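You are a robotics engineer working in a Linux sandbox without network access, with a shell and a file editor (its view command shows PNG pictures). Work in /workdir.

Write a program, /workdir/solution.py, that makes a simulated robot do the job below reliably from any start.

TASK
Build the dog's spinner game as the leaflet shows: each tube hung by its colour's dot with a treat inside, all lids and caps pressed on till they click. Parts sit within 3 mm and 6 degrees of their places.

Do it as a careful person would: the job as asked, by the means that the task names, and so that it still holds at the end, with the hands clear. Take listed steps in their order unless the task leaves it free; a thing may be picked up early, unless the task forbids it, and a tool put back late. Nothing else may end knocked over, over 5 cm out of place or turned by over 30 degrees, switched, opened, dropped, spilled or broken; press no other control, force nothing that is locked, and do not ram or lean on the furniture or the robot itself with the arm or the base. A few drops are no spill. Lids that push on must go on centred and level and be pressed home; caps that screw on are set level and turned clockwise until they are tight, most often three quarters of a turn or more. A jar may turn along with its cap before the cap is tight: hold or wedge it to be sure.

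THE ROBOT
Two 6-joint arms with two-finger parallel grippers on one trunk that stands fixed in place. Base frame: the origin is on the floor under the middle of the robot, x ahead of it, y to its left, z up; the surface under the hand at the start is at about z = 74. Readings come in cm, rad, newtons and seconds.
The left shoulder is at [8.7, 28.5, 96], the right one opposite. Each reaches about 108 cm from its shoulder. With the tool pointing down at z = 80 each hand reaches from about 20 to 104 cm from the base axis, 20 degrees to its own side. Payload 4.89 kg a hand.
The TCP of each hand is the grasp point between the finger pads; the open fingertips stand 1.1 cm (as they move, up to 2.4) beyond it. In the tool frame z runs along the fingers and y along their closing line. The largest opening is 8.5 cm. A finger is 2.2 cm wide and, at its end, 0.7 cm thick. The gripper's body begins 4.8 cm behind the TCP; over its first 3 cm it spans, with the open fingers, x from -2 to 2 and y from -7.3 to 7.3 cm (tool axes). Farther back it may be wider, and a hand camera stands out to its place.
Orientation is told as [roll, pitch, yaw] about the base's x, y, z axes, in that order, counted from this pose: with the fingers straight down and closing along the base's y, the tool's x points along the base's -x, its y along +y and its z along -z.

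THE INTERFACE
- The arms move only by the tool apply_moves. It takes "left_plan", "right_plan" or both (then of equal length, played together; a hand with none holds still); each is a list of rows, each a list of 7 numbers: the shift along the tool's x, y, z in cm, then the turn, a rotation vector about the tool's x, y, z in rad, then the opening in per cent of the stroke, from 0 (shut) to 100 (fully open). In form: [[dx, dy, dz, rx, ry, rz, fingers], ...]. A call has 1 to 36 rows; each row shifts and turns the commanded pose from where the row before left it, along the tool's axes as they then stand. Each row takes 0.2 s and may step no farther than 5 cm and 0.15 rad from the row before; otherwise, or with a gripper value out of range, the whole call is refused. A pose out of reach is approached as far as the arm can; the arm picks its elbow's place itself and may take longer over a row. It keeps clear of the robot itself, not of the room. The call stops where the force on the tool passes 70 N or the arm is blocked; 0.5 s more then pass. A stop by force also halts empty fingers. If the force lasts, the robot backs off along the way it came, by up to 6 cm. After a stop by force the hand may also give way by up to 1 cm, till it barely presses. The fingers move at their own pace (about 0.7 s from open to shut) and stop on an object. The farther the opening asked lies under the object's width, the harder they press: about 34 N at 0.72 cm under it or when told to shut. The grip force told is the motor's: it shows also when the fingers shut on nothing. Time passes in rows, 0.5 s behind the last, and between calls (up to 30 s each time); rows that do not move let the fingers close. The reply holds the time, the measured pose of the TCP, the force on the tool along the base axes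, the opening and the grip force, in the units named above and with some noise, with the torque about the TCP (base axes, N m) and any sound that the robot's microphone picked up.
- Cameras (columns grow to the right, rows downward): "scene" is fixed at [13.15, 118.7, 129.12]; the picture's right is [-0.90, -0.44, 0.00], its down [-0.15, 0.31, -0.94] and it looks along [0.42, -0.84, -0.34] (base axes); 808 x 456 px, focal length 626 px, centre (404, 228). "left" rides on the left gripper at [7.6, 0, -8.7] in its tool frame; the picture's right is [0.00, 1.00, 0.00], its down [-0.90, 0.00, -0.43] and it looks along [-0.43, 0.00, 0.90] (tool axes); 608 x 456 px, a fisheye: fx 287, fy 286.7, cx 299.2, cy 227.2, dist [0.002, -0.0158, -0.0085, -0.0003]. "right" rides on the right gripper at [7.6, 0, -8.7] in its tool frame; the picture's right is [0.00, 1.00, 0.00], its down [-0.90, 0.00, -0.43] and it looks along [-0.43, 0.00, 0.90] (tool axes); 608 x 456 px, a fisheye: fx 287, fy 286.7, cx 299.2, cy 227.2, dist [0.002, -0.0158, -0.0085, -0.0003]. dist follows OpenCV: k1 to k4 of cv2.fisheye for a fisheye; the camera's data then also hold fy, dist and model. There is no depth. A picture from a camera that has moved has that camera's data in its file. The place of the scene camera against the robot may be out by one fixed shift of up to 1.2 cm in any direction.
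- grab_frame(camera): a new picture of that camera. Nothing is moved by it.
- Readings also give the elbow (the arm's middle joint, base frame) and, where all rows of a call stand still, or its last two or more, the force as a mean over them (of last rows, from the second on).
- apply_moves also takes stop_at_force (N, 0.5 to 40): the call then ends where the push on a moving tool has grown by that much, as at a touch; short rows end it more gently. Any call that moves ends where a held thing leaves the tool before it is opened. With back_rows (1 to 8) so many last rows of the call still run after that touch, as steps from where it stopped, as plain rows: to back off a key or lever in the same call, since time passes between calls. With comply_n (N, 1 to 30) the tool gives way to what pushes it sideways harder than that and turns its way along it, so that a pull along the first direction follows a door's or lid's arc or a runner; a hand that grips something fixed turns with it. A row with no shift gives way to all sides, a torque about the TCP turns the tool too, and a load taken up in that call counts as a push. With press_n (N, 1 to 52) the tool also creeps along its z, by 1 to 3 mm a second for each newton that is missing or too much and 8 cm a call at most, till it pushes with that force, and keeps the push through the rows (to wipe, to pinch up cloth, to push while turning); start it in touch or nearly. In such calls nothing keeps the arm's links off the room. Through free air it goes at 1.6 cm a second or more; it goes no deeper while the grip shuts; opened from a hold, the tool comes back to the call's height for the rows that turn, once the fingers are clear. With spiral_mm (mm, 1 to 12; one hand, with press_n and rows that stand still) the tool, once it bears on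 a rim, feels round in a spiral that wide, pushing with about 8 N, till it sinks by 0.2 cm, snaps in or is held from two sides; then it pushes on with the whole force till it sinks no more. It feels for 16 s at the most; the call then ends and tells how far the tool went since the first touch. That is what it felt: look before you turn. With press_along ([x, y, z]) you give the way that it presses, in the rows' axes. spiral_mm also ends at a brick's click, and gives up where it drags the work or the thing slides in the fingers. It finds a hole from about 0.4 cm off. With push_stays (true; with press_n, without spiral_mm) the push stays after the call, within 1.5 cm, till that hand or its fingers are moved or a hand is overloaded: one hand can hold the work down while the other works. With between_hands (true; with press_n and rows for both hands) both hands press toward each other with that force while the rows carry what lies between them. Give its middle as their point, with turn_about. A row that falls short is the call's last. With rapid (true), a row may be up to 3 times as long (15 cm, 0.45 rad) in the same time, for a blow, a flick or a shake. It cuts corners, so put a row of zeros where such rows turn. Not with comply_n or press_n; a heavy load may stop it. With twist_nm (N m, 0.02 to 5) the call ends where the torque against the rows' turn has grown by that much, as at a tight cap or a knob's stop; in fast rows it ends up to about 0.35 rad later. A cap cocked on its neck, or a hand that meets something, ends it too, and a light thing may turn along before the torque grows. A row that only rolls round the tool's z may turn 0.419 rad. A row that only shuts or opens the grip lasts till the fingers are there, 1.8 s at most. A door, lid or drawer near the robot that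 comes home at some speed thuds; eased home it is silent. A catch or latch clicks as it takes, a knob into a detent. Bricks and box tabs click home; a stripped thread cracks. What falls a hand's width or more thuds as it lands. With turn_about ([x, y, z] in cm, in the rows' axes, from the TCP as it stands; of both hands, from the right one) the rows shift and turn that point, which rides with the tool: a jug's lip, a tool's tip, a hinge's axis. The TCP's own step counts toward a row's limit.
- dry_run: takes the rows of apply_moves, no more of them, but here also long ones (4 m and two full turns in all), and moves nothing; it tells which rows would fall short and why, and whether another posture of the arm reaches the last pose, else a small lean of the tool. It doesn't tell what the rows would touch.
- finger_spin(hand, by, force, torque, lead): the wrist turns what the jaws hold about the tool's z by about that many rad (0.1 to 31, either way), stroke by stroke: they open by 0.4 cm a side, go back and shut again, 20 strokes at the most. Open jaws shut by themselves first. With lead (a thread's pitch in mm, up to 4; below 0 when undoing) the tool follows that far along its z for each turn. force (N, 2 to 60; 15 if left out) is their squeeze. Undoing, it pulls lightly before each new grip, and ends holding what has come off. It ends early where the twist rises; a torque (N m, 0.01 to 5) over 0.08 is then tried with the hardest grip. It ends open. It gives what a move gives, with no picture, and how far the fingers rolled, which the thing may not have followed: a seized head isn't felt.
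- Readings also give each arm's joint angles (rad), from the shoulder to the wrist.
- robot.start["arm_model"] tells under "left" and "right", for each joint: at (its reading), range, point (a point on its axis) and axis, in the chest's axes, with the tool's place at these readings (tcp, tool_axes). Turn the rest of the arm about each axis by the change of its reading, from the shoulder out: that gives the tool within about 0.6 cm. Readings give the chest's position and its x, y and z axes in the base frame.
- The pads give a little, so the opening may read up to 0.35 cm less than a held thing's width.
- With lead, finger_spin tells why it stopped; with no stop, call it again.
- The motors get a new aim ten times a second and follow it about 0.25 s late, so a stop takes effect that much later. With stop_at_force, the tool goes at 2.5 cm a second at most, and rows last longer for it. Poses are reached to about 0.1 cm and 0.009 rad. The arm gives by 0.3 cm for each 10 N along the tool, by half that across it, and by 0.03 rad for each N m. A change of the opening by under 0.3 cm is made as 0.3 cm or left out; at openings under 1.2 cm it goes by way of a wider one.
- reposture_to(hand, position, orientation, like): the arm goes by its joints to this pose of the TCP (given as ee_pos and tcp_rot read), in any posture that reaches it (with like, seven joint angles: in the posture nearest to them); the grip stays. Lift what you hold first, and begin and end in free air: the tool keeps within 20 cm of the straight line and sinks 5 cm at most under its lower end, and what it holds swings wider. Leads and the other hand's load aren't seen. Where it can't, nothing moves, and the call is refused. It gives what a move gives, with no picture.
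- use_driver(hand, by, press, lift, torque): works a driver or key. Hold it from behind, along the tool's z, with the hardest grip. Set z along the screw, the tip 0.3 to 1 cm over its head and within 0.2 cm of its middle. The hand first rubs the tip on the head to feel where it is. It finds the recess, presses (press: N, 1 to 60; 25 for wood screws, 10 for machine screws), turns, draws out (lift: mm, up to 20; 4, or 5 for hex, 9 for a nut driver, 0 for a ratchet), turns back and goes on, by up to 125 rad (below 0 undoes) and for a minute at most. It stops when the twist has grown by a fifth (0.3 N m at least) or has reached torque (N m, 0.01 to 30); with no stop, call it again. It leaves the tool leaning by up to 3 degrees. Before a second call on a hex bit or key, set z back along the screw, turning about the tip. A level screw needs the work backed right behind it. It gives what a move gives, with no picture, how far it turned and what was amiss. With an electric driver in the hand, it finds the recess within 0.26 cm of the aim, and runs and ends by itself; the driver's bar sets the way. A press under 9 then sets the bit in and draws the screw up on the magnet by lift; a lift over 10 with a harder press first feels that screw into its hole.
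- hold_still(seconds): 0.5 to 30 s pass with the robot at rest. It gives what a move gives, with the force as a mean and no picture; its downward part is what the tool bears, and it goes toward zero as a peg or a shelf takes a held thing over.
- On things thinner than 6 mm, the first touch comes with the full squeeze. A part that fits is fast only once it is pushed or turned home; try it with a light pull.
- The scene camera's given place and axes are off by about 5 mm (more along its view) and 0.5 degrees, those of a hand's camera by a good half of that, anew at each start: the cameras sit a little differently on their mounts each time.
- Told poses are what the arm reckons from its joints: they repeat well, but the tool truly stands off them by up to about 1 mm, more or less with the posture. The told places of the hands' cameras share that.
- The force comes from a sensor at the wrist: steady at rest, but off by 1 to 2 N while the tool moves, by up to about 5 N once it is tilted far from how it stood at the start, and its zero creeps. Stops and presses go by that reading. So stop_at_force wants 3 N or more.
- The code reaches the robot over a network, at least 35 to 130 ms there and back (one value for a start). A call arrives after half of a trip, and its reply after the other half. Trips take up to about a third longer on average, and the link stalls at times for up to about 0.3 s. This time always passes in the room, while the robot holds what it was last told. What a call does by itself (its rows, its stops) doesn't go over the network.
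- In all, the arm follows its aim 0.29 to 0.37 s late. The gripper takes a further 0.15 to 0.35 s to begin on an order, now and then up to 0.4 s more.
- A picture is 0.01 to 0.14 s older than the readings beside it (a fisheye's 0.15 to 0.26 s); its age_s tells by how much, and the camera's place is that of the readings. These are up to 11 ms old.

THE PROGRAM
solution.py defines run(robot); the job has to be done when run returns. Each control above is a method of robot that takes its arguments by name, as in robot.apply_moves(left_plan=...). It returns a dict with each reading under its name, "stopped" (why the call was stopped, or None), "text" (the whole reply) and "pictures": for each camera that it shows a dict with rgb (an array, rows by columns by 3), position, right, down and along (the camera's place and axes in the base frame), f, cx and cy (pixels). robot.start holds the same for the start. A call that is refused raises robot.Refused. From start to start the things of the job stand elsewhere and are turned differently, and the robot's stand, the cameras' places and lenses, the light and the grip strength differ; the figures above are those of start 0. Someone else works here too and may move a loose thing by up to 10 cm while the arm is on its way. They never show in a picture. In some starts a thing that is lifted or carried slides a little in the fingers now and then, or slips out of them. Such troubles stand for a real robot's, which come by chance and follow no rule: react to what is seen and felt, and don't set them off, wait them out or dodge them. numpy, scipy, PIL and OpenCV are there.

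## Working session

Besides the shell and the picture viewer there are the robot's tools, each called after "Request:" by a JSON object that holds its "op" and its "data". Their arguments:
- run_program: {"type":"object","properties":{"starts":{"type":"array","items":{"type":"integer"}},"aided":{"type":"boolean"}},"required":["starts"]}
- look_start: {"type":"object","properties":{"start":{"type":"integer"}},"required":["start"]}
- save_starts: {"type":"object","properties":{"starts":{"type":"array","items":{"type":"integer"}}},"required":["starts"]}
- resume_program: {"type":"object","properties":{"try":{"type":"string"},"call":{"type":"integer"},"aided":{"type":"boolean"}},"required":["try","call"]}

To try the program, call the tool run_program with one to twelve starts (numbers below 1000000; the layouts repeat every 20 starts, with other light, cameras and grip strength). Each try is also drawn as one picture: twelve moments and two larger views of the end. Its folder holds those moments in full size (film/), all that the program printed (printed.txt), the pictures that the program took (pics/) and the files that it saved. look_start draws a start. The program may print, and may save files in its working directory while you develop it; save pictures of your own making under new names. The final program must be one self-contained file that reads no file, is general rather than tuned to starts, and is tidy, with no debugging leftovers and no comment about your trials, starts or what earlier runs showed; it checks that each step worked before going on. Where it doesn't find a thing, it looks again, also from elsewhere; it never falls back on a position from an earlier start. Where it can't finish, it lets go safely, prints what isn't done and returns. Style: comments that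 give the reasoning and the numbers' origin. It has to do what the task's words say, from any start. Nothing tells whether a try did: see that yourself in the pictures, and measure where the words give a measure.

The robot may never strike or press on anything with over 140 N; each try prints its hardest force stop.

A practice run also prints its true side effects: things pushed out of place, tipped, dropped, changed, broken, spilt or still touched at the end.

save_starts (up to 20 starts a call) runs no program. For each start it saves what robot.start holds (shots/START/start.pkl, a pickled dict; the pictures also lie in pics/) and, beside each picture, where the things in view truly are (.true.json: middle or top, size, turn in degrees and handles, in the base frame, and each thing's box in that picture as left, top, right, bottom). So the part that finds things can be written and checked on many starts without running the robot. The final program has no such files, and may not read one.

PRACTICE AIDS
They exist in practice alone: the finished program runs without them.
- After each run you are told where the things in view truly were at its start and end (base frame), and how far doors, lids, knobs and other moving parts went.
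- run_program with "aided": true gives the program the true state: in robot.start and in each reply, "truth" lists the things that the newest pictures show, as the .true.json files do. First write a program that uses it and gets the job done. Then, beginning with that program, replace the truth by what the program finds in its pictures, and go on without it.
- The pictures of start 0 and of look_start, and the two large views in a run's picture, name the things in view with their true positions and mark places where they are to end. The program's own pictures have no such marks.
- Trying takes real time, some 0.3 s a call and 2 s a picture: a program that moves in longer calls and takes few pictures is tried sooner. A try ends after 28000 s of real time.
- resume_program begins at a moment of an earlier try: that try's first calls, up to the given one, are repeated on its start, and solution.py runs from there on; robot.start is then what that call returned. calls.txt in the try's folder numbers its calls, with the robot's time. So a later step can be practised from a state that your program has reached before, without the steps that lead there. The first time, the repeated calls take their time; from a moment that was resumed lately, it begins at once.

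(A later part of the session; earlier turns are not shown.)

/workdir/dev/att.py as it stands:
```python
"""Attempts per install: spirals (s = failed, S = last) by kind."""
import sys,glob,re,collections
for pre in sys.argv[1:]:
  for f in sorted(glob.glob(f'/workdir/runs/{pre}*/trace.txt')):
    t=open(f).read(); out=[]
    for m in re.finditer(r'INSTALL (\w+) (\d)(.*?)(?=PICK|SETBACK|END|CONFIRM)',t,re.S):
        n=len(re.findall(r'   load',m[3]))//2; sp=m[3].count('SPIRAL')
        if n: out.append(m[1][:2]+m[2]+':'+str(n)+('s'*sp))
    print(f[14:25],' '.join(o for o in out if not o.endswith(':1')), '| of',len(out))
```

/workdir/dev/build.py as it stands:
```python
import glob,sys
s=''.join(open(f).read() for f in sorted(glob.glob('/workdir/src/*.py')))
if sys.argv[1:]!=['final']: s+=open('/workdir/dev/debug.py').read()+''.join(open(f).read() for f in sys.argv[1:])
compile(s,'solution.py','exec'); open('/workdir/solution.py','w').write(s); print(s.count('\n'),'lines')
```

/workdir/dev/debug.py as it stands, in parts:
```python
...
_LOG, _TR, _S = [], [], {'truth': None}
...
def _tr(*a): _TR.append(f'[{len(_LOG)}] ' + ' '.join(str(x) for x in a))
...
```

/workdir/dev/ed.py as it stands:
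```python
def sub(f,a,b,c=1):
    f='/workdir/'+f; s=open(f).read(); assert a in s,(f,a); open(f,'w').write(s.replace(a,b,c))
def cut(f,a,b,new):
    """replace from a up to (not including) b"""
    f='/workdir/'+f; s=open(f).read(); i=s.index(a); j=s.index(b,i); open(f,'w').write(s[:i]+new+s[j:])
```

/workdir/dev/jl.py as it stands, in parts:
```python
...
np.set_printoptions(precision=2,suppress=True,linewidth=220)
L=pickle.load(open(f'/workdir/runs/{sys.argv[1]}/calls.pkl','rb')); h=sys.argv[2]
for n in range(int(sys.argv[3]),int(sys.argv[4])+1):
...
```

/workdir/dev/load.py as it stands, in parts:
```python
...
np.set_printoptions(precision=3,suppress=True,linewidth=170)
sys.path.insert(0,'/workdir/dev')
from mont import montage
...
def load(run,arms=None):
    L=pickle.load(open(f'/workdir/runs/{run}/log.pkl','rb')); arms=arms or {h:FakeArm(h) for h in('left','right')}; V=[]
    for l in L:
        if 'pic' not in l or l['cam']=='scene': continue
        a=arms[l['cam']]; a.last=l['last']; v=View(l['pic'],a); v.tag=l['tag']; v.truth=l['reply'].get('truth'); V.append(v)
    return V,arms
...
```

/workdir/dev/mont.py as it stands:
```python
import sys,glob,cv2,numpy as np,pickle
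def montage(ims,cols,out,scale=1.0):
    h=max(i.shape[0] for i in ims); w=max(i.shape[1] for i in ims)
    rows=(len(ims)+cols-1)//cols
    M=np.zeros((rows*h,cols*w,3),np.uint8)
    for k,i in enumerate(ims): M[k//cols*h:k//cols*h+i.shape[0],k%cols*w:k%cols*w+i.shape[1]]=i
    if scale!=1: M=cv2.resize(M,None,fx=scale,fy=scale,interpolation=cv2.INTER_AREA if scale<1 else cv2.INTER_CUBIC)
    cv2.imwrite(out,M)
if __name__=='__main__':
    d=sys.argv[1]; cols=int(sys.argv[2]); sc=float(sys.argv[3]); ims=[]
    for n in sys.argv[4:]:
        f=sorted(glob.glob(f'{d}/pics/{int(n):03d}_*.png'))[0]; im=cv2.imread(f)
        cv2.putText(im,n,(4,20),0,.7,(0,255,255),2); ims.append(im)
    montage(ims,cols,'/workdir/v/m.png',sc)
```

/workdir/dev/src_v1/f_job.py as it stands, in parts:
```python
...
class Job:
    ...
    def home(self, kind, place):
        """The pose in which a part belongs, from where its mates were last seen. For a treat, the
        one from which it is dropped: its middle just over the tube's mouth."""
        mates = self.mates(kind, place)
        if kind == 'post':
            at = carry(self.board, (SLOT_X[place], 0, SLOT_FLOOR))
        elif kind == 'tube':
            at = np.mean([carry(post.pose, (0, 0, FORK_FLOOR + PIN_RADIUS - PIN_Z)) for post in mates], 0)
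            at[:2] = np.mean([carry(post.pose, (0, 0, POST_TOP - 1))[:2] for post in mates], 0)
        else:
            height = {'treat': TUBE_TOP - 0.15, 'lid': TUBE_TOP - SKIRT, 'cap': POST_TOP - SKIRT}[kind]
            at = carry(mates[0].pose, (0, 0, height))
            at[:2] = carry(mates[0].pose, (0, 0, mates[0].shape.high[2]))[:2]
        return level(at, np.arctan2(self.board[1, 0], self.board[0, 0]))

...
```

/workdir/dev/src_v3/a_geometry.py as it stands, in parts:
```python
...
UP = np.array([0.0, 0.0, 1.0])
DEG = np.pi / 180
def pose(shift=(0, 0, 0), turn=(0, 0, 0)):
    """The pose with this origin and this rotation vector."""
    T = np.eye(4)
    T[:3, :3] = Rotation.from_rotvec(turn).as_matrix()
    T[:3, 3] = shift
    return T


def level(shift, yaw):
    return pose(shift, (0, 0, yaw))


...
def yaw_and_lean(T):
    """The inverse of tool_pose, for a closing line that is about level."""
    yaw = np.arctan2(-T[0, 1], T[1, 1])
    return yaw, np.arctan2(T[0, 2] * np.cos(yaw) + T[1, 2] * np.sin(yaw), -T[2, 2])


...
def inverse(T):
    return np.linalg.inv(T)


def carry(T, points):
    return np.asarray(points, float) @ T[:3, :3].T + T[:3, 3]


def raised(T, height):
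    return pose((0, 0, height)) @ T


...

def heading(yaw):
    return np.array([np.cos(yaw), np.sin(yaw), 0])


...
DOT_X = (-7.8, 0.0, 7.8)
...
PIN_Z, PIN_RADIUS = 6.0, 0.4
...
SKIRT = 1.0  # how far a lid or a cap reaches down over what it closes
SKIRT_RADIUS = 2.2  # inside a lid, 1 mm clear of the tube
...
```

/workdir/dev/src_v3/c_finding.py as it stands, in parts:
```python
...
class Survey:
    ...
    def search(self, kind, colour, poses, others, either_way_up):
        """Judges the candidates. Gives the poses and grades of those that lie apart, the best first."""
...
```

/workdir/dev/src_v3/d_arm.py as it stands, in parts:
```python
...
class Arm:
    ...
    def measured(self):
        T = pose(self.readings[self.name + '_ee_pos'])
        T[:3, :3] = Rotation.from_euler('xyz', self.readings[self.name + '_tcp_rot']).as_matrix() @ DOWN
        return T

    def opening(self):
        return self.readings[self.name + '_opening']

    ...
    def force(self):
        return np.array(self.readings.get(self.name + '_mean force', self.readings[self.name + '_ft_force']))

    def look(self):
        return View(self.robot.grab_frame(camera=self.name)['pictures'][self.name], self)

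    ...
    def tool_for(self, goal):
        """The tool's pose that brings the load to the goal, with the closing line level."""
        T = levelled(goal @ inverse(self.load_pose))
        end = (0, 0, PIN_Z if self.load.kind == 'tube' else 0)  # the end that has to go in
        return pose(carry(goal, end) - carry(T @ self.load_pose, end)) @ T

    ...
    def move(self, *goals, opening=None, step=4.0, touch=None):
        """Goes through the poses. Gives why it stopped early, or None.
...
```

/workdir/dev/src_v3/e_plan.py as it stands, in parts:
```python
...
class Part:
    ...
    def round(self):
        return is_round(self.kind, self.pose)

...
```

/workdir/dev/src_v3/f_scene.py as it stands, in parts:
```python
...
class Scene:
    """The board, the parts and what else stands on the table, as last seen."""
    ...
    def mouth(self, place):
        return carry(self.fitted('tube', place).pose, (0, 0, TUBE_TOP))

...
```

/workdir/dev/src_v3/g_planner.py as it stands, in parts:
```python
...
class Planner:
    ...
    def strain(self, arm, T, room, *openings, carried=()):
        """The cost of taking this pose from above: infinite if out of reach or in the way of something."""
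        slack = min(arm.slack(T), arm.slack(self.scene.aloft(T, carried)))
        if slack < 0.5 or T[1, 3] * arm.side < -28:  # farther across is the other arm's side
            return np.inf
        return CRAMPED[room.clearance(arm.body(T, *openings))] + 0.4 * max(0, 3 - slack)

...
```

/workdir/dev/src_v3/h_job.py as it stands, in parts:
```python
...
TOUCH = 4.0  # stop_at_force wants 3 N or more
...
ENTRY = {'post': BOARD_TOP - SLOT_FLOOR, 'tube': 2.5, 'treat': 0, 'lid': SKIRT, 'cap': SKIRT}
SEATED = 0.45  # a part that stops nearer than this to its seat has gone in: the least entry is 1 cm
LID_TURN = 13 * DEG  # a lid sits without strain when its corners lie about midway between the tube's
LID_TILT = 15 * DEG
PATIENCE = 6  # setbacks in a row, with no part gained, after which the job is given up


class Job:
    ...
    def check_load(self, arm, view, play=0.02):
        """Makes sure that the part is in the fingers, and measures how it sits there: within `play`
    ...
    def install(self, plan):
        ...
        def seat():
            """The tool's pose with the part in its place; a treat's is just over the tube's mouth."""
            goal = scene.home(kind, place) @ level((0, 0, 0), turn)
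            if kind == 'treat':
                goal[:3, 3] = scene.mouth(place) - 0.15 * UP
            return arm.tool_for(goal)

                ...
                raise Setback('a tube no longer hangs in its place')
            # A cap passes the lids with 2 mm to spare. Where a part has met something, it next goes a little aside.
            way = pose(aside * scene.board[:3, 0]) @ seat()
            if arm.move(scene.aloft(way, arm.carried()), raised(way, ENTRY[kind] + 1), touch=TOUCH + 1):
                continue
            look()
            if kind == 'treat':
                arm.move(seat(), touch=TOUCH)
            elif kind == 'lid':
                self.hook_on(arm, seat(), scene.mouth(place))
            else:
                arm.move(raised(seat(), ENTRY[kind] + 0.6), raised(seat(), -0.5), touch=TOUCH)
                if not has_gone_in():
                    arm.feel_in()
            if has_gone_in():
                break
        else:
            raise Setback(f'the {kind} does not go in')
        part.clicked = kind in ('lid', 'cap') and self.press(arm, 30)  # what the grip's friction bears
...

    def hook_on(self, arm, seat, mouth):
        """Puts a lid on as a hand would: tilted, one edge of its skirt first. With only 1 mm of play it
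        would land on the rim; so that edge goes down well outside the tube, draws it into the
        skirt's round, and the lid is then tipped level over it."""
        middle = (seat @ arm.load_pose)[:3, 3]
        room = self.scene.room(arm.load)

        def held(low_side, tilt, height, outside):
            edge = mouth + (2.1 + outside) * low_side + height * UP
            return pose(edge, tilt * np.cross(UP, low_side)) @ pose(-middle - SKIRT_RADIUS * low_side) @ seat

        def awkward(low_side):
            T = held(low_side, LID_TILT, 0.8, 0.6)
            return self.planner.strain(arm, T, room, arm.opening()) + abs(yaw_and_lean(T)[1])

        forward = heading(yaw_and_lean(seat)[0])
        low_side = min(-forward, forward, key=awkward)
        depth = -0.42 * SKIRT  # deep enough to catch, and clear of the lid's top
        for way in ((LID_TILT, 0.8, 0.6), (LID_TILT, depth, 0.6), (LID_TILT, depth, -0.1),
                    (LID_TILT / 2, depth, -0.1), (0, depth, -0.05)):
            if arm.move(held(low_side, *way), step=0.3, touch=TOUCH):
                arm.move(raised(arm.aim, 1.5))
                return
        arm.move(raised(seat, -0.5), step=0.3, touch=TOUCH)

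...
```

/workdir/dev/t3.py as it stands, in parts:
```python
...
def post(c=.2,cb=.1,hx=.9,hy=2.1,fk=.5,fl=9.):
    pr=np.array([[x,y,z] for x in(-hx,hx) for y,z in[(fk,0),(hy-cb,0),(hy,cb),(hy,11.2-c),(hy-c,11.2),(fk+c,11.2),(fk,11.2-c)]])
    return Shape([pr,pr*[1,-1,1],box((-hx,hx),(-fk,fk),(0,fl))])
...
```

```bash
cd /workdir && python3 dev/att.py 032 035; awk '/INSTALL tube/{f=1} f{print} /CONFIRM tube/{f=0}' runs/035_start59/trace.txt | cut -c1-210 | head -90
```

```text
032_start40 po1:1s tu0:2s ca3:1s | of 17
032_start41 po0:1s po1:1s po2:1s tu0:2ss ca0:1s ca1:1s ca2:1s | of 17
032_start42 po2:2ss tu1:2s ca3:1s | of 17
032_start43 po0:1s | of 17
032_start44  | of 3
032_start45 po1:1s po2:1s tu1:1s | of 17
032_start46 po0:1s po1:1s po3:1s ca0:1s | of 17
032_start47 po0:1s | of 3
035_start56 po2:1s po3:1s | of 6
035_start57  | of 5
035_start58 po0:1s po1:1s po3:1s tu0:2s | of 6
035_start59 po0:1s tu0:4ssss tu0:3ss tu1:3ss | of 7
[473] INSTALL tube 0
[476]    load [-0.13  0.02  3.16] [ 0.11 -0.  ] sup [0.58 0.67] at [ 65.51 -18.11  92.11] tilt 0.3 | err [0.01 0.09 0.01] tt 0 yaw -0.3
[476]    board 1.0 at [ 65.18 -10.29  75.34] tilt 0.0 | err [-0.02 -0.09  0.04] tt 0 yaw -0.1
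[477]    move r z 89.66 miss [ 0.02 -0.02  0.04] F [0.17 0.21 0.16] op 4.03 32.0  
[478]    load [-0.13  0.02  3.16] [ 0.11 -0.  ] sup [0.62 0.63] at [ 65.45 -18.15  86.49] tilt 0.3 | err [ 0.05  0.05 -0.01] tt 0 yaw -0.3
[478]    board 1.0 at [ 65.17 -10.27  75.31] tilt 0.0 | err [-0.03 -0.07  0.01] tt 0 yaw -0.1
[479]    move r z 88.28 miss [ 0.04 -0.04 -2.61] F [-0.2  0.2  1. ] op 4.03 31.8  TOUCH
[480]    SPIRAL [ 65.56 -18.8   88.21]  ['[0.07, -0.58, -0.07]'] 
[483]    load [-0.14  0.02  3.28] [-3.35  0.  ] sup [0.28 0.66] at [ 65.51 -18.06  91.98] tilt 3.6 | err [ 0.01  0.14 -0.12] tt 3 yaw 0.1
[483]    board 1.0 at [ 65.2  -10.27  75.33] tilt 0.0 | err [-0.   -0.07  0.03] tt 0 yaw -0.1
[484]    move r z 89.81 miss [-0.07 -0.05 -0.01] F [ 0.22 -0.08  0.22] op 4.03 31.4  
[485]    load [-0.14  0.03  3.28] [-3.35  0.  ] sup [0.61 0.59] at [ 65.52 -18.05  86.49] tilt 0.1 | err [ 0.02  0.15 -0.11] tt 0 yaw 0.0
[485]    board 1.0 at [ 65.15 -10.25  75.3 ] tilt 0.0 | err [-0.05 -0.05  0.  ] tt 0 yaw -0.0
[486]    move r z 88.21 miss [-0.19 -0.06 -2.43] F [ 0.2  0.2 -0.3] op 4.03 32.2  TOUCH
[487]    SPIRAL [ 65.01 -18.64  88.13]  ['[-0.42, -0.32, 0.0]'] 
[490]    load [-0.02  0.03  3.23] [-7.52 -0.01] sup [0.33 0.65] at [ 65.39 -18.17  92.16] tilt 3.8 | err [-0.01  0.13 -0.14] tt 3 yaw -0.1
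[490]    board 1.0 at [ 65.17 -10.29  75.33] tilt 0.0 | err [-0.03 -0.09  0.03] tt 0 yaw -0.0
[491]    move r z 89.72 miss [ 0.01 -0.    0.01] F [-0.22 -0.34  0.14] op 4.03 31.2  
[492]    load [-0.02  0.02  3.23] [-7.52 -0.01] sup [0.63 0.68] at [ 65.47 -17.98  86.5 ] tilt 0.4 | err [-0.03  0.12 -0.1 ] tt 1 yaw 0.0
[492]    board 0.96 at [ 65.18 -10.3   75.31] tilt 0.0 | err [-0.02 -0.1   0.01] tt 0 yaw -0.1
[493]    move r z 88.24 miss [-0.41  0.   -2.5 ] F [0.2 0.  1.3] op 4.03 31.1  TOUCH
[494]    SPIRAL [ 65.01 -18.77  88.19]  ['[-0.38, -0.31, -0.03]'] 
[497]    load [-0.03 -0.    3.27] [-9.42 -0.07] sup [0.46 0.72] at [ 65.52 -18.07  92.07] tilt 1.8 | err [ 0.12  0.13 -0.13] tt 1 yaw -0.3
[497]    board 1.0 at [ 65.18 -10.3   75.33] tilt 0.0 | err [-0.02 -0.1   0.03] tt 0 yaw -0.0
[498]    move r z 89.75 miss [-0.04 -0.04  0.  ] F [-0.13 -0.36  0.21] op 4.03 31.3  
[499]    load [-0.03 -0.    3.27] [-9.42 -0.07] sup [0.67 0.66] at [ 65.5  -18.25  86.5 ] tilt 0.4 | err [-0.    0.15 -0.2 ] tt 1 yaw -0.2
[499]    board 0.86 at [ 65.17 -10.23  75.31] tilt 0.0 | err [-0.03 -0.03  0.01] tt 0 yaw -0.1
[500]    move r z 88.23 miss [-0.46  0.   -2.46] F [ 0.3 -0.4  1.6] op 4.03 31.4  TOUCH
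[501]    SPIRAL [ 64.98 -18.13  88.17]  ['[-0.35, 0.4, -0.02]'] 
[501] SETBACK the tube does not go in
[504]    move r z 81.68 miss [-0.13 -0.15 -0.42] F [-1.62 -1.12  7.95] op 4.03 31.6  TOUCH
[505]    move r z 81.68 miss [ 0.01  0.01 -0.  ] F [-0.14 -0.33  0.92] op 5.14 0.1  
[531] SURVEY table 74.05 wall 84.4 [array([-0.03, -0.13,  0.07,  0.  ,  0.  ,  0.  ]), array([-0.1 , -0.03,  0.26,  0.  , -0.  , -0.  ])] missing [] [('tube', [69, -36], 1), ('tube', [44, -34], 1), ('cap', [56,
[531] PICK tube right [ 57.97 -37.88  74.02] up 1.0 yaw/lean [86.  0.] w 4.1 6.1 cost 0.2
[534]    measure tube 0.79 at [ 57.99 -37.86  78.62] tilt 0.0 | err [-0.01 -0.06  0.02] tt 0 yaw -0.1
[534]    gone? tube None False 0.87
[534]    gone? tube None False 0.8
[535]    move r z 81.81 miss [ 0.07 -0.02 -0.03] F [0.55 0.19 1.15] op 6.12 0.0  
[536]    measure tube 0.65 at [ 57.97 -37.78  78.62] tilt 0.0 | err [-0.03  0.02  0.02] tt 0 yaw 0.5
[537]    move r z 81.81 miss [ 0.14 -0.05 -0.04] F [0.39 0.21 1.08] op 6.12 0.0  
[538]    move r z 81.81 miss [ 0.12 -0.01 -0.04] F [0.38 0.02 0.94] op 4.03 31.6  
[539]    load [-0.13  0.    3.19] [ 0. -0.] sup [0.58 0.51] at [ 57.97 -37.78  78.66] tilt 0.0 | err [-0.03  0.02  0.06] tt 0 yaw 0.5
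[539] INSTALL tube 0
[542]    load [-0.22  0.01  3.31] [-0.24  0.  ] sup [0.57 0.74] at [ 65.49 -18.31  92.03] tilt 0.2 | err [ 0.09 -0.11 -0.07] tt 0 yaw 0.3
[542]    board 1.0 at [ 65.18 -10.24  75.31] tilt 0.0 | err [-0.02 -0.04  0.01] tt 0 yaw -0.1
[543]    move r z 89.87 miss [ 0.02  0.02 -0.04] F [0.67 0.31 0.34] op 4.03 31.9  
[544]    load [-0.22  0.01  3.31] [-0.24  0.  ] sup [0.69 0.69] at [ 65.46 -17.98  86.55] tilt 0.2 | err [ 0.06 -0.08 -0.05] tt 0 yaw -0.2
[544]    board 1.0 at [ 65.17 -10.26  75.31] tilt 0.0 | err [-0.03 -0.06  0.01] tt 0 yaw -0.1
[545]    move r z 88.33 miss [ 0.04  0.01 -2.51] F [0.3 0.1 1.1] op 4.03 31.7  TOUCH
[546]    SPIRAL [ 65.24 -18.24  88.21]  ['[-0.15, -0.49, -0.07]'] 
[549]    load [-0.19  0.02  3.32] [-2.18  0.  ] sup [0.54 0.77] at [ 65.4  -17.97  92.05] tilt 2.1 | err [ 0.1  -0.07 -0.15] tt 2 yaw -0.4
[549]    board 1.0 at [ 65.17 -10.25  75.31] tilt 0.0 | err [-0.03 -0.05  0.01] tt 0 yaw -0.1
[550]    move r z 89.82 miss [ 0.02  0.03 -0.01] F [0.63 0.65 0.52] op 4.03 31.4  
[551]    load [-0.19  0.02  3.32] [-2.18  0.  ] sup [0.69 0.69] at [ 65.45 -17.97  86.51] tilt 0.1 | err [ 0.05 -0.07 -0.09] tt 0 yaw -0.2
[551]    board 1.0 at [ 65.19 -10.25  75.32] tilt 0.0 | err [-0.01 -0.05  0.02] tt 0 yaw -0.1
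[552]    move r z 88.37 miss [-0.05  0.02 -2.55] F [0.6 0.1 2.1] op 4.03 32.0  TOUCH
[553]    SPIRAL [ 64.82 -17.77  88.32]  ['[-0.54, -0.02, 0.01]'] 
[556]    load [-0.16  0.04  3.31] [-3.62  0.  ] sup [0.57 0.75] at [ 65.46 -18.06  92.13] tilt 1.2 | err [ 0.06 -0.16 -0.07] tt 1 yaw 0.2
[556]    board 1.0 at [ 65.19 -10.26  75.31] tilt 0.0 | err [-0.01 -0.06  0.01] tt 0 yaw -0.1
[557]    move r z 89.81 miss [-0.03  0.01  0.  ] F [0.61 0.26 0.53] op 4.03 31.4  
[558]    load [-0.16  0.03  3.31] [-3.62  0.  ] sup [0.63 0.71] at [ 65.52 -17.92  86.51] tilt 0.3 | err [ 0.12 -0.12 -0.09] tt 1 yaw -0.3
[558]    board 1.0 at [ 65.21 -10.26  75.31] tilt 0.0 | err [ 0.01 -0.06  0.01] tt 0 yaw -0.1
[559]    move r z 86.19 miss [-0.06  0.06 -0.38] F [-0.49 -0.08  6.33] op 4.03 31.5  TOUCH
[560]    move r z 86.19 miss [-0.  0.  0.] F [0.31 0.09 0.99] op 5.14 0.0  
[560] CONFIRM tube 0
[626] INSTALL tube 1
[629]    load [-0.09 -0.01  3.34] [-0.48  0.17] sup [0.76 0.78] at [ 65.22 -10.24  93.51] tilt 0.3 | err [ 0.02 -0.14 -0.09] tt 0 yaw 0.0
[629]    board 1.0 at [ 65.17 -10.26  75.32] tilt 0.0 | err [-0.03 -0.06  0.02] tt 0 yaw -0.1
[630]    move r z 89.84 miss [-0.    0.04  0.02] F [0.31 0.35 0.37] op 4.03 31.7  
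[631]    load [-0.09 -0.01  3.34] [-0.48  0.17] sup [0.73 0.72] at [ 65.18 -10.21  86.48] tilt 0.3 | err [ 0.08 -0.11 -0.12] tt 0 yaw 0.0
[631]    board 1.0 at [ 65.17 -10.25  75.3 ] tilt 0.0 | err [-0.03 -0.05 -0.  ] tt 0 yaw -0.1
[632]    move r z 88.29 miss [-0.03  0.02 -2.45] F [0.5 0.1 0.1] op 4.03 31.7  TOUCH
[633]    SPIRAL [ 65.48 -10.54  88.13]  ['[0.33, -0.44, -0.09]'] 
[636]    load [ 0.02 -0.02  3.29] [-4.81  0.18] sup [0.34 0.78] at [ 65.16 -10.12  93.52] tilt 4.2 | err [ 0.06 -0.12 -0.08] tt 4 yaw 0.3
[636]    board 1.0 at [ 65.2  -10.24  75.32] tilt 0.0 | err [ 0.   -0.04  0.02] tt 0 yaw -0.1
[637]    move r z 89.78 miss [ 0.01 -0.01  0.02] F [0.19 0.51 0.34] op 4.03 31.5  
[638]    load [ 0.02 -0.01  3.29] [-4.81  0.18] sup [0.8  0.79] at [ 65.22 -10.17  86.48] tilt 0.3 | err [ 0.02 -0.07 -0.12] tt 0 yaw 0.3
[638]    board 1.0 at [ 65.18 -10.24  75.31] tilt 0.0 | err [-0.02 -0.04  0.01] tt 0 yaw -0.1
[639]    move r z 88.25 miss [-0.17  0.06 -2.46] F [-0.1  0.5  0.6] op 4.03 31.9  TOUCH
[640]    SPIRAL [ 65.18 -10.47  88.13]  ['[0.03, -0.53, -0.08]'] 
[643]    load [0.1  0.   3.27] [-8.04  0.19] sup [0.45 0.77] at [ 65.22 -10.18  93.5 ] tilt 3.1 | err [ 0.02 -0.08 -0.1 ] tt 3 yaw 0.4
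[643]    board 1.0 at [ 65.18 -10.24  75.31] tilt 0.0 | err [-0.02 -0.04  0.01] tt 0 yaw -0.1
[644]    move r z 89.75 miss [-0.02  0.02  0.02] F [0.37 0.48 0.63] op 4.03 31.5  
[645]    load [ 0.1  -0.01  3.27] [-8.04  0.19] sup [0.77 0.81] at [ 65.24 -10.07  86.52] tilt 0.3 | err [ 0.04 -0.07 -0.08] tt 1 yaw 0.3
[645]    board 1.0 at [ 65.19 -10.25  75.32] tilt 0.0 | err [-0.01 -0.05  0.02] tt 0 yaw -0.1
[646]    move r z 86.19 miss [-0.04  0.03 -0.42] F [0.  0.2 2.2] op 4.03 31.8  TOUCH
[647]    move r z 86.19 miss [0. 0. 0.] F [0.06 0.2  1.25] op 5.14 0.0  
[647] CONFIRM tube 1
```

```bash
cd /workdir && cat dev/load.py; cat > /tmp/m.py <<'E'
import sys,glob,pickle,re
sys.path.insert(0,'/workdir/dev')
from load import *
np.set_printoptions(precision=3,suppress=True,linewidth=200)
for d in sorted(glob.glob('/workdir/runs/032*')+glob.glob('/workdir/runs/035*')):
    L=pickle.load(open(d+'/calls.pkl','rb')); t=open(d+'/trace.txt').read().split('\n')
    f=False
    for i,l in enumerate(t):
        if 'INSTALL' in l: f='tube' in l
        if 'SETBACK' in l or 'CONFIRM' in l or 'PICK' in l: f=False
        if f and 'TOUCH' in l:
            n=int(l[1:l.index(']')]); r=L[n-1][2]; h='right' if ' r z' in l else 'left'
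            g=[k for k in range(n-2,0,-1) if L[k][0]=='grab_frame'][0]; p=L[g-1][2]
            tr=L[g][2]['truth']; b=[x for x in tr if 'board' in x['name']]; tu=[x for x in tr if x['name'].endswith(' tube') and x['centre'][2]>85]
            tr2=r.get('truth') or []
            e=re.search(r'err \[(.*?)\]',t[i-2]); eb=re.search(r'err \[(.*?)\]',t[i-1])
            print(d[-6:],n,'z',round(r[h+'_ee_pos'][2],2),'F',np.array(r[h+'_ft_force']),'M',np.array(r[h+'_moment']),'M0',np.array(p[h+'_moment']),'load-board err y',e and eb and round(float(e[1].split()[1])-float(eb[1].split()[1]),2),'miss x',l.split('miss [')[1].split()[0])
E
python3 /tmp/m.py
```

```text
import glob,pickle,sys,time
src=''.join(open(f).read() for f in sorted(glob.glob('/workdir/src/*.py')))
exec(compile(src,'solution','exec'),globals())
np.set_printoptions(precision=3,suppress=True,linewidth=170)
sys.path.insert(0,'/workdir/dev')
from mont import montage
class FakeArm:
    def __init__(s,name): s.name=name; s.mount=np.zeros(6); s.last=None; s.cast=None; s.offsets=[]
    def measured(s):
        T=pose(s.last[s.name+'_ee_pos']); T[:3,:3]=Rotation.from_euler('xyz',s.last[s.name+'_tcp_rot']).as_matrix()@DOWN; return T
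    def opening(s): return s.last[s.name+'_opening']
def load(run,arms=None):
    L=pickle.load(open(f'/workdir/runs/{run}/log.pkl','rb')); arms=arms or {h:FakeArm(h) for h in('left','right')}; V=[]
    for l in L:
        if 'pic' not in l or l['cam']=='scene': continue
        a=arms[l['cam']]; a.last=l['last']; v=View(l['pic'],a); v.tag=l['tag']; v.truth=l['reply'].get('truth'); V.append(v)
    return V,arms
def draw(view,items,others=(),half=None,scale=3,size=None):
    """crop around first item with outline dots"""
    sh,T=items[0]; uv=view.project(carry(T,sh.corners)); c=(uv.min(0)+uv.max(0))/2; half=half or (uv.max(0)-uv.min(0)).max()/2+10
    if size: scale=size/2/half
    n=int(2*half*scale); M=np.array([[scale,0,n/2-scale*c[0]],[0,scale,n/2-scale*c[1]]])
    im=cv2.warpAffine(view.rgb[:,:,::-1].copy(),M,(n,n),flags=cv2.INTER_CUBIC)
    for sh,T in items:
        P,_=sh.outline(carry(inverse(T),view.camera()[:3,3])); P=carry(T,P); ok=view.shows(P,others)
        for q in view.project(P[ok])@M[:,:2].T+M[:,2]: cv2.circle(im,(int(q[0]*16),int(q[1]*16)),14,(255,0,255),-1,cv2.LINE_AA,4)
    return im
tart40 116 z 88.32 F [ 0.5 -0.9  0.3] M [0.1  0.08 0.  ] M0 [0.03 0.06 0.02] load-board err y 0.1 miss x 0.03
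tart40 123 z 86.22 F [ 0.1 -0.5  0.7] M [0.07 0.05 0.01] M0 [0.1  0.11 0.03] load-board err y 0.05 miss x -0.01
tart40 139 z 86.14 F [ 0.1 -0.7  0. ] M [0.09 0.11 0.01] M0 [0.13 0.14 0.01] load-board err y -0.02 miss x 0.01
tart40 155 z 86.24 F [ 0.3 -0.2  0.4] M [ 0.03  0.05 -0.01] M0 [0.04 0.11 0.02] load-board err y -0.01 miss x -0.01
tart41 116 z 88.31 F [0.2 0.3 0.6] M [-0.08  0.09 -0.02] M0 [-0.1  -0.02 -0.02] load-board err y 0.09 miss x -0.03
tart41 123 z 88.07 F [0.7 0.1 1. ] M [-0.03  0.08 -0.01] M0 [-0.04  0.02 -0.01] load-board err y 0.07 miss x -0.13
tart41 140 z 86.18 F [0.5 0.7 0.7] M [-0.11  0.07 -0.01] M0 [-0.07 -0.03  0.  ] load-board err y 0.11 miss x -0.05
tart41 156 z 86.2 F [ 0.2 -0.3  0.4] M [0.03 0.12 0.  ] M0 [-0.1   0.09 -0.01] load-board err y 0.06 miss x -0.04
tart42 121 z 86.29 F [-0.1  0.   0. ] M [-0.02  0.02  0.  ] M0 [0.04 0.04 0.  ] load-board err y 0.05 miss x -0.01
tart42 137 z 86.22 F [0.  0.  1.2] M [ 0.01  0.08 -0.01] M0 [-0.1  -0.06  0.02] load-board err y 0.07 miss x -0.03
tart42 154 z 88.35 F [-0.1  0.1  1.1] M [-0.02  0.03  0.01] M0 [-0.04 -0.01  0.03] load-board err y 0.03 miss x 0.08
tart42 161 z 86.21 F [-0.2  0.2  1.2] M [-0.03 -0.01  0.03] M0 [ 0.02 -0.07  0.03] load-board err y 0.08 miss x -0.02
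tart43 117 z 86.2 F [-0.8  0.5  1.4] M [-0.08 -0.06  0.03] M0 [ 0.   -0.07  0.  ] load-board err y -0.03 miss x -0.12
tart43 134 z 86.17 F [0.4 0.4 1.1] M [-0.08  0.07 -0.01] M0 [-0.08 -0.01  0.  ] load-board err y -0.03 miss x -0.
tart43 150 z 86.19 F [-0.2  0.7  0.6] M [-0.13  0.04 -0.01] M0 [-0.05  0.03 -0.01] load-board err y -0.09 miss x -0.05
tart45 275 z 86.18 F [ 0.3  0.6 -0.4] M [-0.11  0.05  0.  ] M0 [-0.16 -0.01 -0.02] load-board err y -0.14 miss x 0.02
tart45 291 z 86.23 F [-0.2  0.5 -0.3] M [-0.08  0.04 -0.01] M0 [-0.05  0.1   0.01] load-board err y 0.06 miss x -0.03
tart45 307 z 88.01 F [0.3 0.5 0.2] M [-0.1  -0.04  0.  ] M0 [-0.14  0.02  0.  ] load-board err y 0.01 miss x 0.02
tart46 116 z 86.23 F [-1.  -0.3  1.4] M [ 0.09 -0.11  0.04] M0 [0.07 0.   0.03] load-board err y -0.1 miss x -0.13
tart46 132 z 86.34 F [-0.6 -0.6  0.5] M [ 0.1  -0.06  0.01] M0 [ 0.05 -0.02  0.02] load-board err y 0.06 miss x -0.01
tart46 148 z 86.26 F [-1.4 -0.5  0.7] M [ 0.11 -0.13  0.03] M0 [ 0.06 -0.05  0.02] load-board err y 0.0 miss x -0.01
tart56 557 z 86.65 F [-0.5 -0.6  1.5] M [0.05 0.02 0.01] M0 [ 0.01 -0.02  0.01] load-board err y 0.01 miss x 0.05
tart56 643 z 86.24 F [-0.9 -0.7  0.6] M [ 0.05 -0.07  0.04] M0 [ 0.01 -0.02  0.03] load-board err y -0.07 miss x -0.
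tart57 619 z 86.2 F [0.3 0.3 1.3] M [-0.03  0.01  0.02] M0 [0.04 0.03 0.01] load-board err y 0.08 miss x -0.
tart58 657 z 86.32 F [0.6 0.6 1.2] M [-0.08  0.08 -0.01] M0 [-0.08  0.09  0.01] load-board err y 0.0 miss x -0.07
tart58 764 z 88.3 F [-0.1  0.2  2.1] M [-0.07  0.03 -0.01] M0 [-0.06  0.03  0.  ] load-board err y 0.16 miss x -0.02
tart58 771 z 86.24 F [0.4 0.7 1.7] M [-0.09  0.04  0.  ] M0 [-0.12  0.02  0.02] load-board err y 0.17 miss x 0.03
tart59 479 z 88.28 F [-0.2  0.2  1. ] M [-0.04  0.    0.01] M0 [ 0.03 -0.01  0.01] load-board err y 0.12 miss x 0.04
tart59 486 z 88.21 F [ 0.2  0.2 -0.3] M [0.   0.04 0.01] M0 [0.   0.01 0.03] load-board err y 0.2 miss x -0.19
tart59 493 z 88.24 F [0.2 0.  1.3] M [-0.02  0.05  0.  ] M0 [ 0.04 -0.05  0.  ] load-board err y 0.22 miss x -0.41
tart59 500 z 88.23 F [ 0.3 -0.4  1.6] M [0.02 0.03 0.04] M0 [ 0.02 -0.02  0.  ] load-board err y 0.18 miss x -0.46
tart59 545 z 88.33 F [0.3 0.1 1.1] M [0.   0.07 0.02] M0 [-0.05  0.09  0.01] load-board err y -0.02 miss x 0.04
tart59 552 z 88.37 F [0.6 0.1 2.1] M [0.02 0.12 0.02] M0 [-0.09  0.06  0.02] load-board err y -0.02 miss x -0.05
tart59 559 z 86.19 F [ 0.2 -0.1  1.5] M [0.06 0.07 0.05] M0 [-0.03  0.12  0.01] load-board err y -0.06 miss x -0.06
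tart59 632 z 88.29 F [0.5 0.1 0.1] M [0.01 0.07 0.02] M0 [-0.05  0.02  0.03] load-board err y -0.06 miss x -0.03
tart59 639 z 88.25 F [-0.1  0.5  0.6] M [-0.04  0.    0.03] M0 [-0.03  0.    0.02] load-board err y -0.03 miss x -0.17
tart59 646 z 86.19 F [0.  0.2 2.2] M [0.03 0.03 0.02] M0 [0.01 0.11 0.02] load-board err y -0.02 miss x -0.04
```

```bash
cd /workdir && cat > /tmp/m.py <<'E'
import sys,glob,pickle,re
sys.path.insert(0,'/workdir/dev')
from load import *
np.set_printoptions(precision=2,suppress=True,linewidth=200)
for d in sorted(glob.glob('/workdir/runs/032*')+glob.glob('/workdir/runs/035*')):
    L=pickle.load(open(d+'/calls.pkl','rb')); t=open(d+'/trace.txt').read().split('\n')
    f=False
    for i,l in enumerate(t):
        if 'INSTALL' in l: f='tube' in l
        if 'SETBACK' in l or 'CONFIRM' in l or 'PICK' in l: f=False
        if f and 'TOUCH' in l:
            n=int(l[1:l.index(']')]); r=L[n-1][2]; h='right' if ' r z' in l else 'left'
            tr=r.get('truth') or []
            b=[x for x in tr if 'board' in x['name']]; tu=sorted([x for x in tr if x['name'].endswith(' tube') and x['centre'][2]>82.5],key=lambda x:np.linalg.norm(np.array(x['centre'][:2])-r[h+'_ee_pos'][:2]))
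            if not b or not tu: print('none'); continue
            B=level(b[0]['centre'],b[0]['yaw']*DEG); c=carry(inverse(B),tu[0]['centre'])
            P=[carry(inverse(B),x['centre']) for x in tr if 'forked' in x['name']]; P=sorted([p for p in P if abs(p[0]-c[0])<5 and abs(p[1])<1],key=lambda p:p[0])
            x0=min(DOT_X,key=lambda x:abs(x-c[0]))
            print(d[-2:],n,'LANDED' if r[h+'_ee_pos'][2]>87.5 else '      ','tube',c-[x0,0,0],'tilt',tu[0]['tilt'],'dyaw',round((tu[0]['yaw']-b[0]['yaw']+90)%180-90),'posts',[round(p[0]-x0,2) for p in P],[round(p[1],2) for p in P], [x['tilt'] for x in tr if 'forked' in x['name']])
E
python3 /tmp/m.py | sed 's/np.float64//g'
```

```text
40 116 LANDED tube [0.18 0.07 9.8 ] tilt 0 dyaw 0 posts [(-3.83), (3.89)] [(-0.01), (0.03)] [0, 0, 0, 0]
40 123        tube [0.08 0.06 7.7 ] tilt 0 dyaw 0 posts [(-3.93), (3.89)] [(-0.02), (0.03)] [0, 0, 0, 0]
40 139        tube [-0.09  0.14  7.7 ] tilt 0 dyaw 0 posts [(-3.9), (3.92)] [(0.07), (0.12)] [0, 0, 0, 0]
40 155        tube [-0.01  0.1   7.7 ] tilt 0 dyaw 0 posts [(-3.91), (3.9)] [(0.03), (0.07)] [0, 0, 0, 0]
41 116 LANDED tube [ 0.1  -0.03  9.8 ] tilt 0 dyaw 0 posts [(-3.9), (3.8)] [(-0.1), (-0.07)] [0, 0, 0, 0]
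41 123 LANDED tube [0.1  0.07 9.6 ] tilt 0 dyaw 1 posts [(-3.9), (3.9)] [(-0.1), (-0.07)] [0, 0, 0, 0]
41 140        tube [0.1  0.04 7.7 ] tilt 0 dyaw 0 posts [(-3.9), (3.9)] [(-0.03), (0.1)] [0, 0, 0, 0]
41 156        tube [-0.   0.   7.7] tilt 0 dyaw 0 posts [(-3.9), (3.9)] [(-0.07), (-0.03)] [0, 0, 0, 0]
42 121        tube [-0.01  0.13  7.7 ] tilt 0 dyaw -1 posts [(-3.91), (3.9)] [(0.09), (0.06)] [0, 0, 0, 0]
42 137        tube [ 0.11 -0.02  7.7 ] tilt 0 dyaw -1 posts [(-3.9), (3.91)] [(-0.06), (-0.09)] [0, 0, 0, 0]
42 154 LANDED tube [0.2  0.01 9.8 ] tilt 1 dyaw 0 posts [(-3.9), (3.9)] [(0.06), (0.04)] [0, 0, 0, 0]
42 161        tube [0.1 0.  7.7] tilt 0 dyaw 0 posts [(-3.8), (3.9)] [(0.07), (-0.06)] [0, 0, 0, 0]
43 117        tube [-0.01  0.1   7.7 ] tilt 0 dyaw 0 posts [(-3.91), (3.81)] [(-0.0), (-0.0)] [0, 0, 0, 0]
43 134        tube [ 0.09 -0.    7.7 ] tilt 0 dyaw 0 posts [(-3.92), (3.89)] [(-0.01), (-0.0)] [0, 0, 0, 0]
43 150        tube [-0.09  0.1   7.7 ] tilt 0 dyaw 0 posts [(-3.99), (3.92)] [(-0.0), (0.01)] [0, 0, 0, 0]
45 275        tube [-0.2  -0.06  7.7 ] tilt 0 dyaw 0 posts [(-4.0), (3.9)] [(0.01), (-0.03)] [0, 0, 0, 0]
45 291        tube [ 0.1  -0.04  7.7 ] tilt 0 dyaw 0 posts [(-3.9), (3.9)] [(-0.07), (-0.1)] [0, 0, 0, 0]
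45 307 LANDED tube [0.1 0.1 9.6] tilt 0 dyaw 0 posts [(-3.9), (3.9)] [(-0.03), (-0.07)] [0, 0, 0, 0]
46 116        tube [-0.   -0.04  7.7 ] tilt 0 dyaw 0 posts [(-4.0), (3.8)] [(-0.11), (0.03)] [0, 0, 0, 0]
46 132        tube [-0.   0.   7.7] tilt 1 dyaw 1 posts [(-4.0), (3.9)] [(0.03), (0.07)] [0, 0, 0, 0]
46 148        tube [-0.    0.14  7.7 ] tilt 0 dyaw 0 posts [(-3.9), (3.9)] [(0.07), (0.1)] [0, 0, 0, 0]
56 557        tube [0.1  0.17 8.  ] tilt 1 dyaw 0 posts [(-3.9), (3.9)] [(0.1), (0.03)] [1, 0, 0, 0]
56 643        tube [-0.1 -0.   7.7] tilt 0 dyaw -1 posts [(-4.0), (3.8)] [(0.03), (-0.03)] [0, 0, 0, 0]
57 619        tube [ 0.1  -0.03  7.7 ] tilt 0 dyaw 0 posts [(-3.9), (3.9)] [(-0.0), (0.03)] [0, 0, 0, 0]
58 657        tube [-0.  -0.   7.7] tilt 0 dyaw 0 posts [(-3.91), (4.0)] [(0.0), (-0.11)] [180, 0, 0, 0]
58 764 LANDED tube [0.19 0.1  9.8 ] tilt 1 dyaw 0 posts [(-3.82), (3.89)] [(0.01), (0.0)] [176, 1, 0, 0]
58 771        tube [ 0.19 -0.    7.7 ] tilt 0 dyaw 0 posts [(-3.82), (3.99)] [(0.01), (-0.0)] [176, 0, 0, 0]
59 479 LANDED tube [-0.21 -0.02  9.8 ] tilt 0 dyaw 0 posts [(-3.91), (3.9)] [(0.01), (0.14)] [0, 0, 0, 0]
59 486 LANDED tube [-0.21 -0.02  9.8 ] tilt 2 dyaw 0 posts [(-3.91), (3.9)] [(0.01), (0.04)] [0, 0, 0, 0]
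59 493 LANDED tube [-0.21 -0.02  9.8 ] tilt 1 dyaw 0 posts [(-3.91), (3.9)] [(0.01), (0.04)] [0, 0, 0, 0]
59 500 LANDED tube [-0.2   0.08  9.8 ] tilt 1 dyaw 0 posts [(-3.9), (3.9)] [(0.11), (0.04)] [0, 0, 0, 0]
59 545 LANDED tube [0.2  0.07 9.8 ] tilt 1 dyaw 0 posts [(-3.9), (3.9)] [(0.11), (0.04)] [0, 0, 0, 0]
59 552 LANDED tube [0.1  0.07 9.8 ] tilt 0 dyaw 0 posts [(-3.9), (3.9)] [(0.11), (0.04)] [0, 0, 0, 0]
59 559        tube [ 0.09 -0.03  7.7 ] tilt 0 dyaw 0 posts [(-3.91), (3.9)] [(0.01), (0.04)] [0, 0, 0, 0]
59 632 LANDED tube [0.1 0.1 9.8] tilt 2 dyaw 0 posts [(-3.9), (3.8)] [(0.04), (0.07)] [0, 0, 0, 0]
59 639 LANDED tube [ 0.2  -0.01  9.8 ] tilt 2 dyaw 0 posts [(-3.9), (3.9)] [(0.04), (0.06)] [0, 0, 0, 0]
59 646        tube [ 0.1 -0.   7.7] tilt 0 dyaw 0 posts [(-4.0), (3.9)] [(0.04), (-0.04)] [0, 1, 0, 0]
```

```bash
cd /workdir && python3 - <<'E'
import re
L=[l.split() for l in open('runs/036_start60/calls.txt')]
import glob,os,json
F=sorted(glob.glob('runs/036_start60/pics/*.json'),key=lambda f:int(os.path.basename(f).split('_')[0]))
for f in F:
    p=json.load(open(f))
    if p['position'][2]>110: print(os.path.basename(f)[:-5],end=' ')
E
```

```text
000_left 000_scene 000_right 006_right 008_right 010_right 013_right 015_right 017_right 021_left 023_left 026_left 028_left 030_left 033_left 381_right 383_right 385_right 387_right 389_right 391_right 394_left 397_left 399_left 401_left 403_left 405_left 
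```

```bash
cd /workdir && ls runs/036_start60/pics | grep -E '^3[67].*png' | tr '\n' ' '; python3 dev/pics.py 036_start60 2 1 372 374 377 399
```

```text
361_left.png 372_left.png 375_left.png 377_left.png 
```

View /workdir/v/m.png

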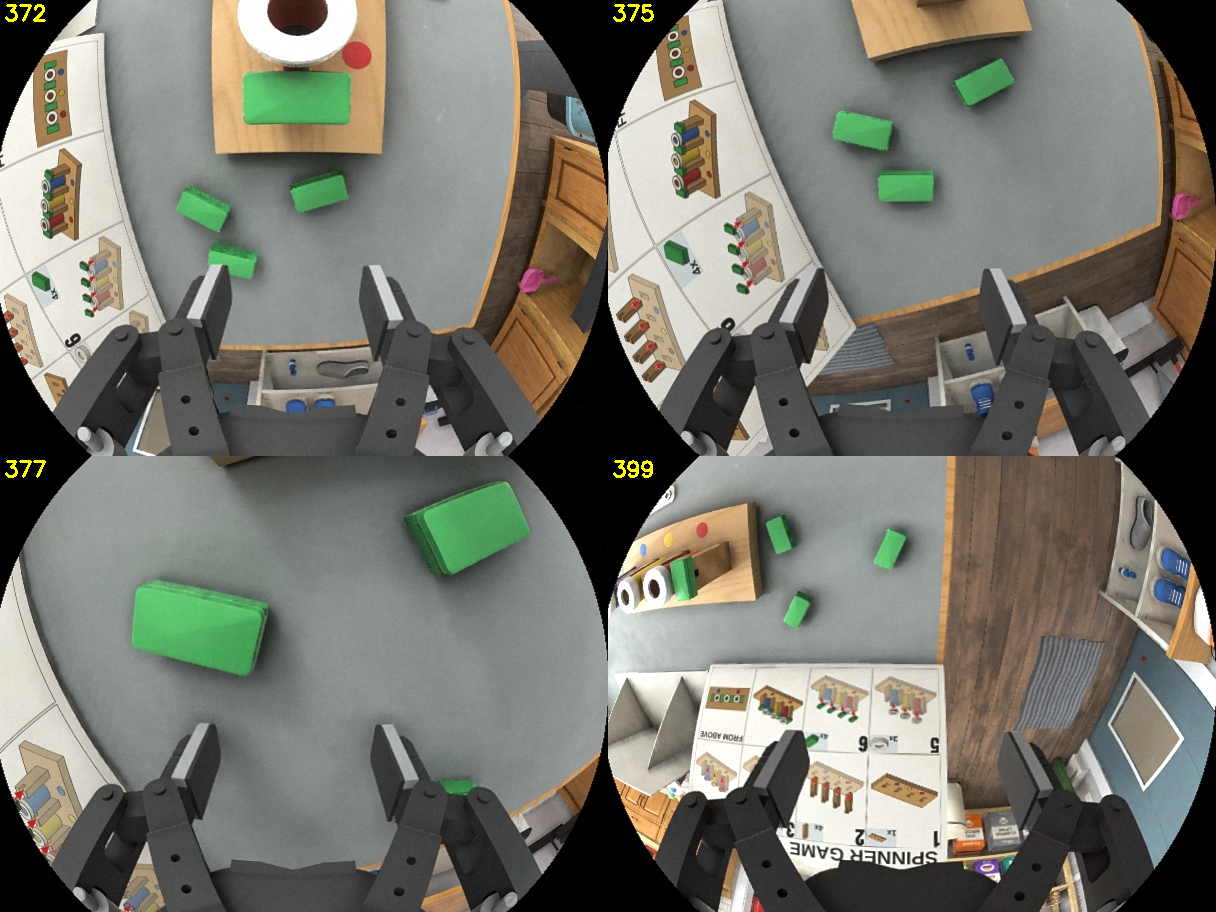

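```bash
cd /workdir && cat dev/ed.py && python3 - <<'E'
import sys; sys.path.insert(0,'dev')
from ed import *
sub('h_job',"""            elif kind == 'lid':
                self.hook_on(arm, seat(), scene.mouth(place))
""","""            elif kind == 'tube':
                self.hook_in(arm, seat())
            elif kind == 'lid':
                self.hook_on(arm, seat(), scene.mouth(place))
""")
cut('h_job',"    def hook_on(self, arm, seat, mouth):","        depth = -0.42 * SKIRT",'''    def side_to_lower(self, arm, seat, line):
        """The way along a level line toward which the hand tilts its load more easily."""
        room = self.scene.room(arm.load)

        def awkward(side):
            T = raised(tilted(seat, seat[:3, 3], side, LID_TILT), 3)
            return self.planner.strain(arm, T, room, arm.opening()) + abs(yaw_and_lean(T)[1])

        return min(-line, line, key=awkward)

    def hook_in(self, arm, seat):
        """Hangs a tube as a hand would: tilted, one hub first. The hubs have only 1 mm of play between
        the posts; so the low one goes down well clear of its post until the high one lands on the
        other, and is then laid against its post, which lets the high one in."""
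        low_side = self.side_to_lower(arm, seat, self.scene.board[:3, 0])
        T = pose(-HUB_OFFSET * low_side) @ tilted(seat, carry(seat @ arm.load_pose, (0, 0, PIN_Z)), low_side, TUBE_TILT)
        if arm.move(raised(T, ENTRY['tube'] + 0.5), raised(T, ENTRY['tube'] - 1.2), touch=TOUCH):
            lifted = raised(T, (arm.measured() - T)[2, 3] + 0.2)
            arm.move(lifted, pose(2 * HUB_OFFSET * low_side) @ lifted, step=0.3, touch=TOUCH)
        arm.move(raised(arm.aim, -0.7), raised(seat, 0.5), raised(seat, -0.5), step=0.3, touch=TOUCH)

    def hook_on(self, arm, seat, mouth):
        """Puts a lid on in the same way, one edge of its skirt first. With only 1 mm of play it
        would land on the rim; so that edge goes down well outside the tube, draws it into the
        skirt's round, and the lid is then tipped level over it."""
        low_side = self.side_to_lower(arm, seat, heading(yaw_and_lean(seat)[0]))
        edge = (seat @ arm.load_pose)[:3, 3] + SKIRT_RADIUS * low_side

        def held(tilt, height, outside):
            return pose(mouth + (2.1 + outside) * low_side + height * UP - edge) @ tilted(seat, edge, low_side, tilt)

''')
sub('h_job',"held(low_side, *way)","held(*way)")
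sub('h_job',"LID_TILT = 15 * DEG\n","""LID_TILT = 15 * DEG
# Tilted so, a tube has one hub 4 mm under the other; with the offset, its foot keeps 2 mm off a post.
TUBE_TILT, HUB_OFFSET = 4 * DEG, 0.25
""")
sub('a_geometry',"def heading(yaw):",'''def tilted(T, about, low_side, angle):
    """The pose tilted about a point, so that it dips toward a level direction."""
    return pose(about, angle * np.cross(UP, low_side)) @ pose(-about) @ T


def heading(yaw):''')
E
cat > dev/hang.py <<'E'


# ---- practice rig: hangs each tube again and again with a deliberate error
_hook = Job.hook_in
def _hook_many(j, arm, seat):
    X, Y = j.scene.board[:3, 0], j.scene.board[:3, 1]; goal = seat @ arm.load_pose
    for e, f in ((0.1, 0), (-0.1, 0), (0.2, 0.1), (-0.2, -0.1), (0.3, 0), (-0.3, 0), (0, 0.2), (0, -0.2)):
        s = pose(e * X + f * Y) @ arm.tool_for(goal)
        _hook(j, arm, s); ok = (arm.measured() - s)[2, 3]
        arm.move(raised(arm.aim, 1.0), raised(arm.tool_for(goal), 3.5), touch=8)
        j.check_load(arm, arm.look())
        tr = _S['truth'] or []
        _tr('TRIAL', e, f, 'IN ' if ok < SEATED else 'OUT', round(ok, 2), 'tilt in hand', np.degrees(arm.load_pose[:2, 2]), 'board', [t['centre'] for t in tr if 'board' in t['name']], 'posts', [t['tilt'] for t in tr if 'forked' in t['name']])
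    _hook(j, arm, arm.tool_for(goal))
Job.hook_in = _hook_many
_stage = Scene.stage
Scene.stage = lambda s: (lambda k: k if k in ('post', 'tube') else None)(_stage(s))
E
python3 dev/build.py dev/hang.py
```

```text
def sub(f,a,b,c=1):
    f='/workdir/'+f; s=open(f).read(); assert a in s,(f,a); open(f,'w').write(s.replace(a,b,c))
def cut(f,a,b,new):
    """replace from a up to (not including) b"""
    f='/workdir/'+f; s=open(f).read(); i=s.index(a); j=s.index(b,i); open(f,'w').write(s[:i]+new+s[j:])
1990 linesTraceback (most recent call last):
  File "<stdin>", line 3, in <module>
  File "/workdir/dev/ed.py", line 2, in sub
    f='/workdir/'+f; s=open(f).read(); assert a in s,(f,a); open(f,'w').write(s.replace(a,b,c))
                       ~~~~^^^
FileNotFoundError: [Errno 2] No such file or directory: '/workdir/h_job'
```

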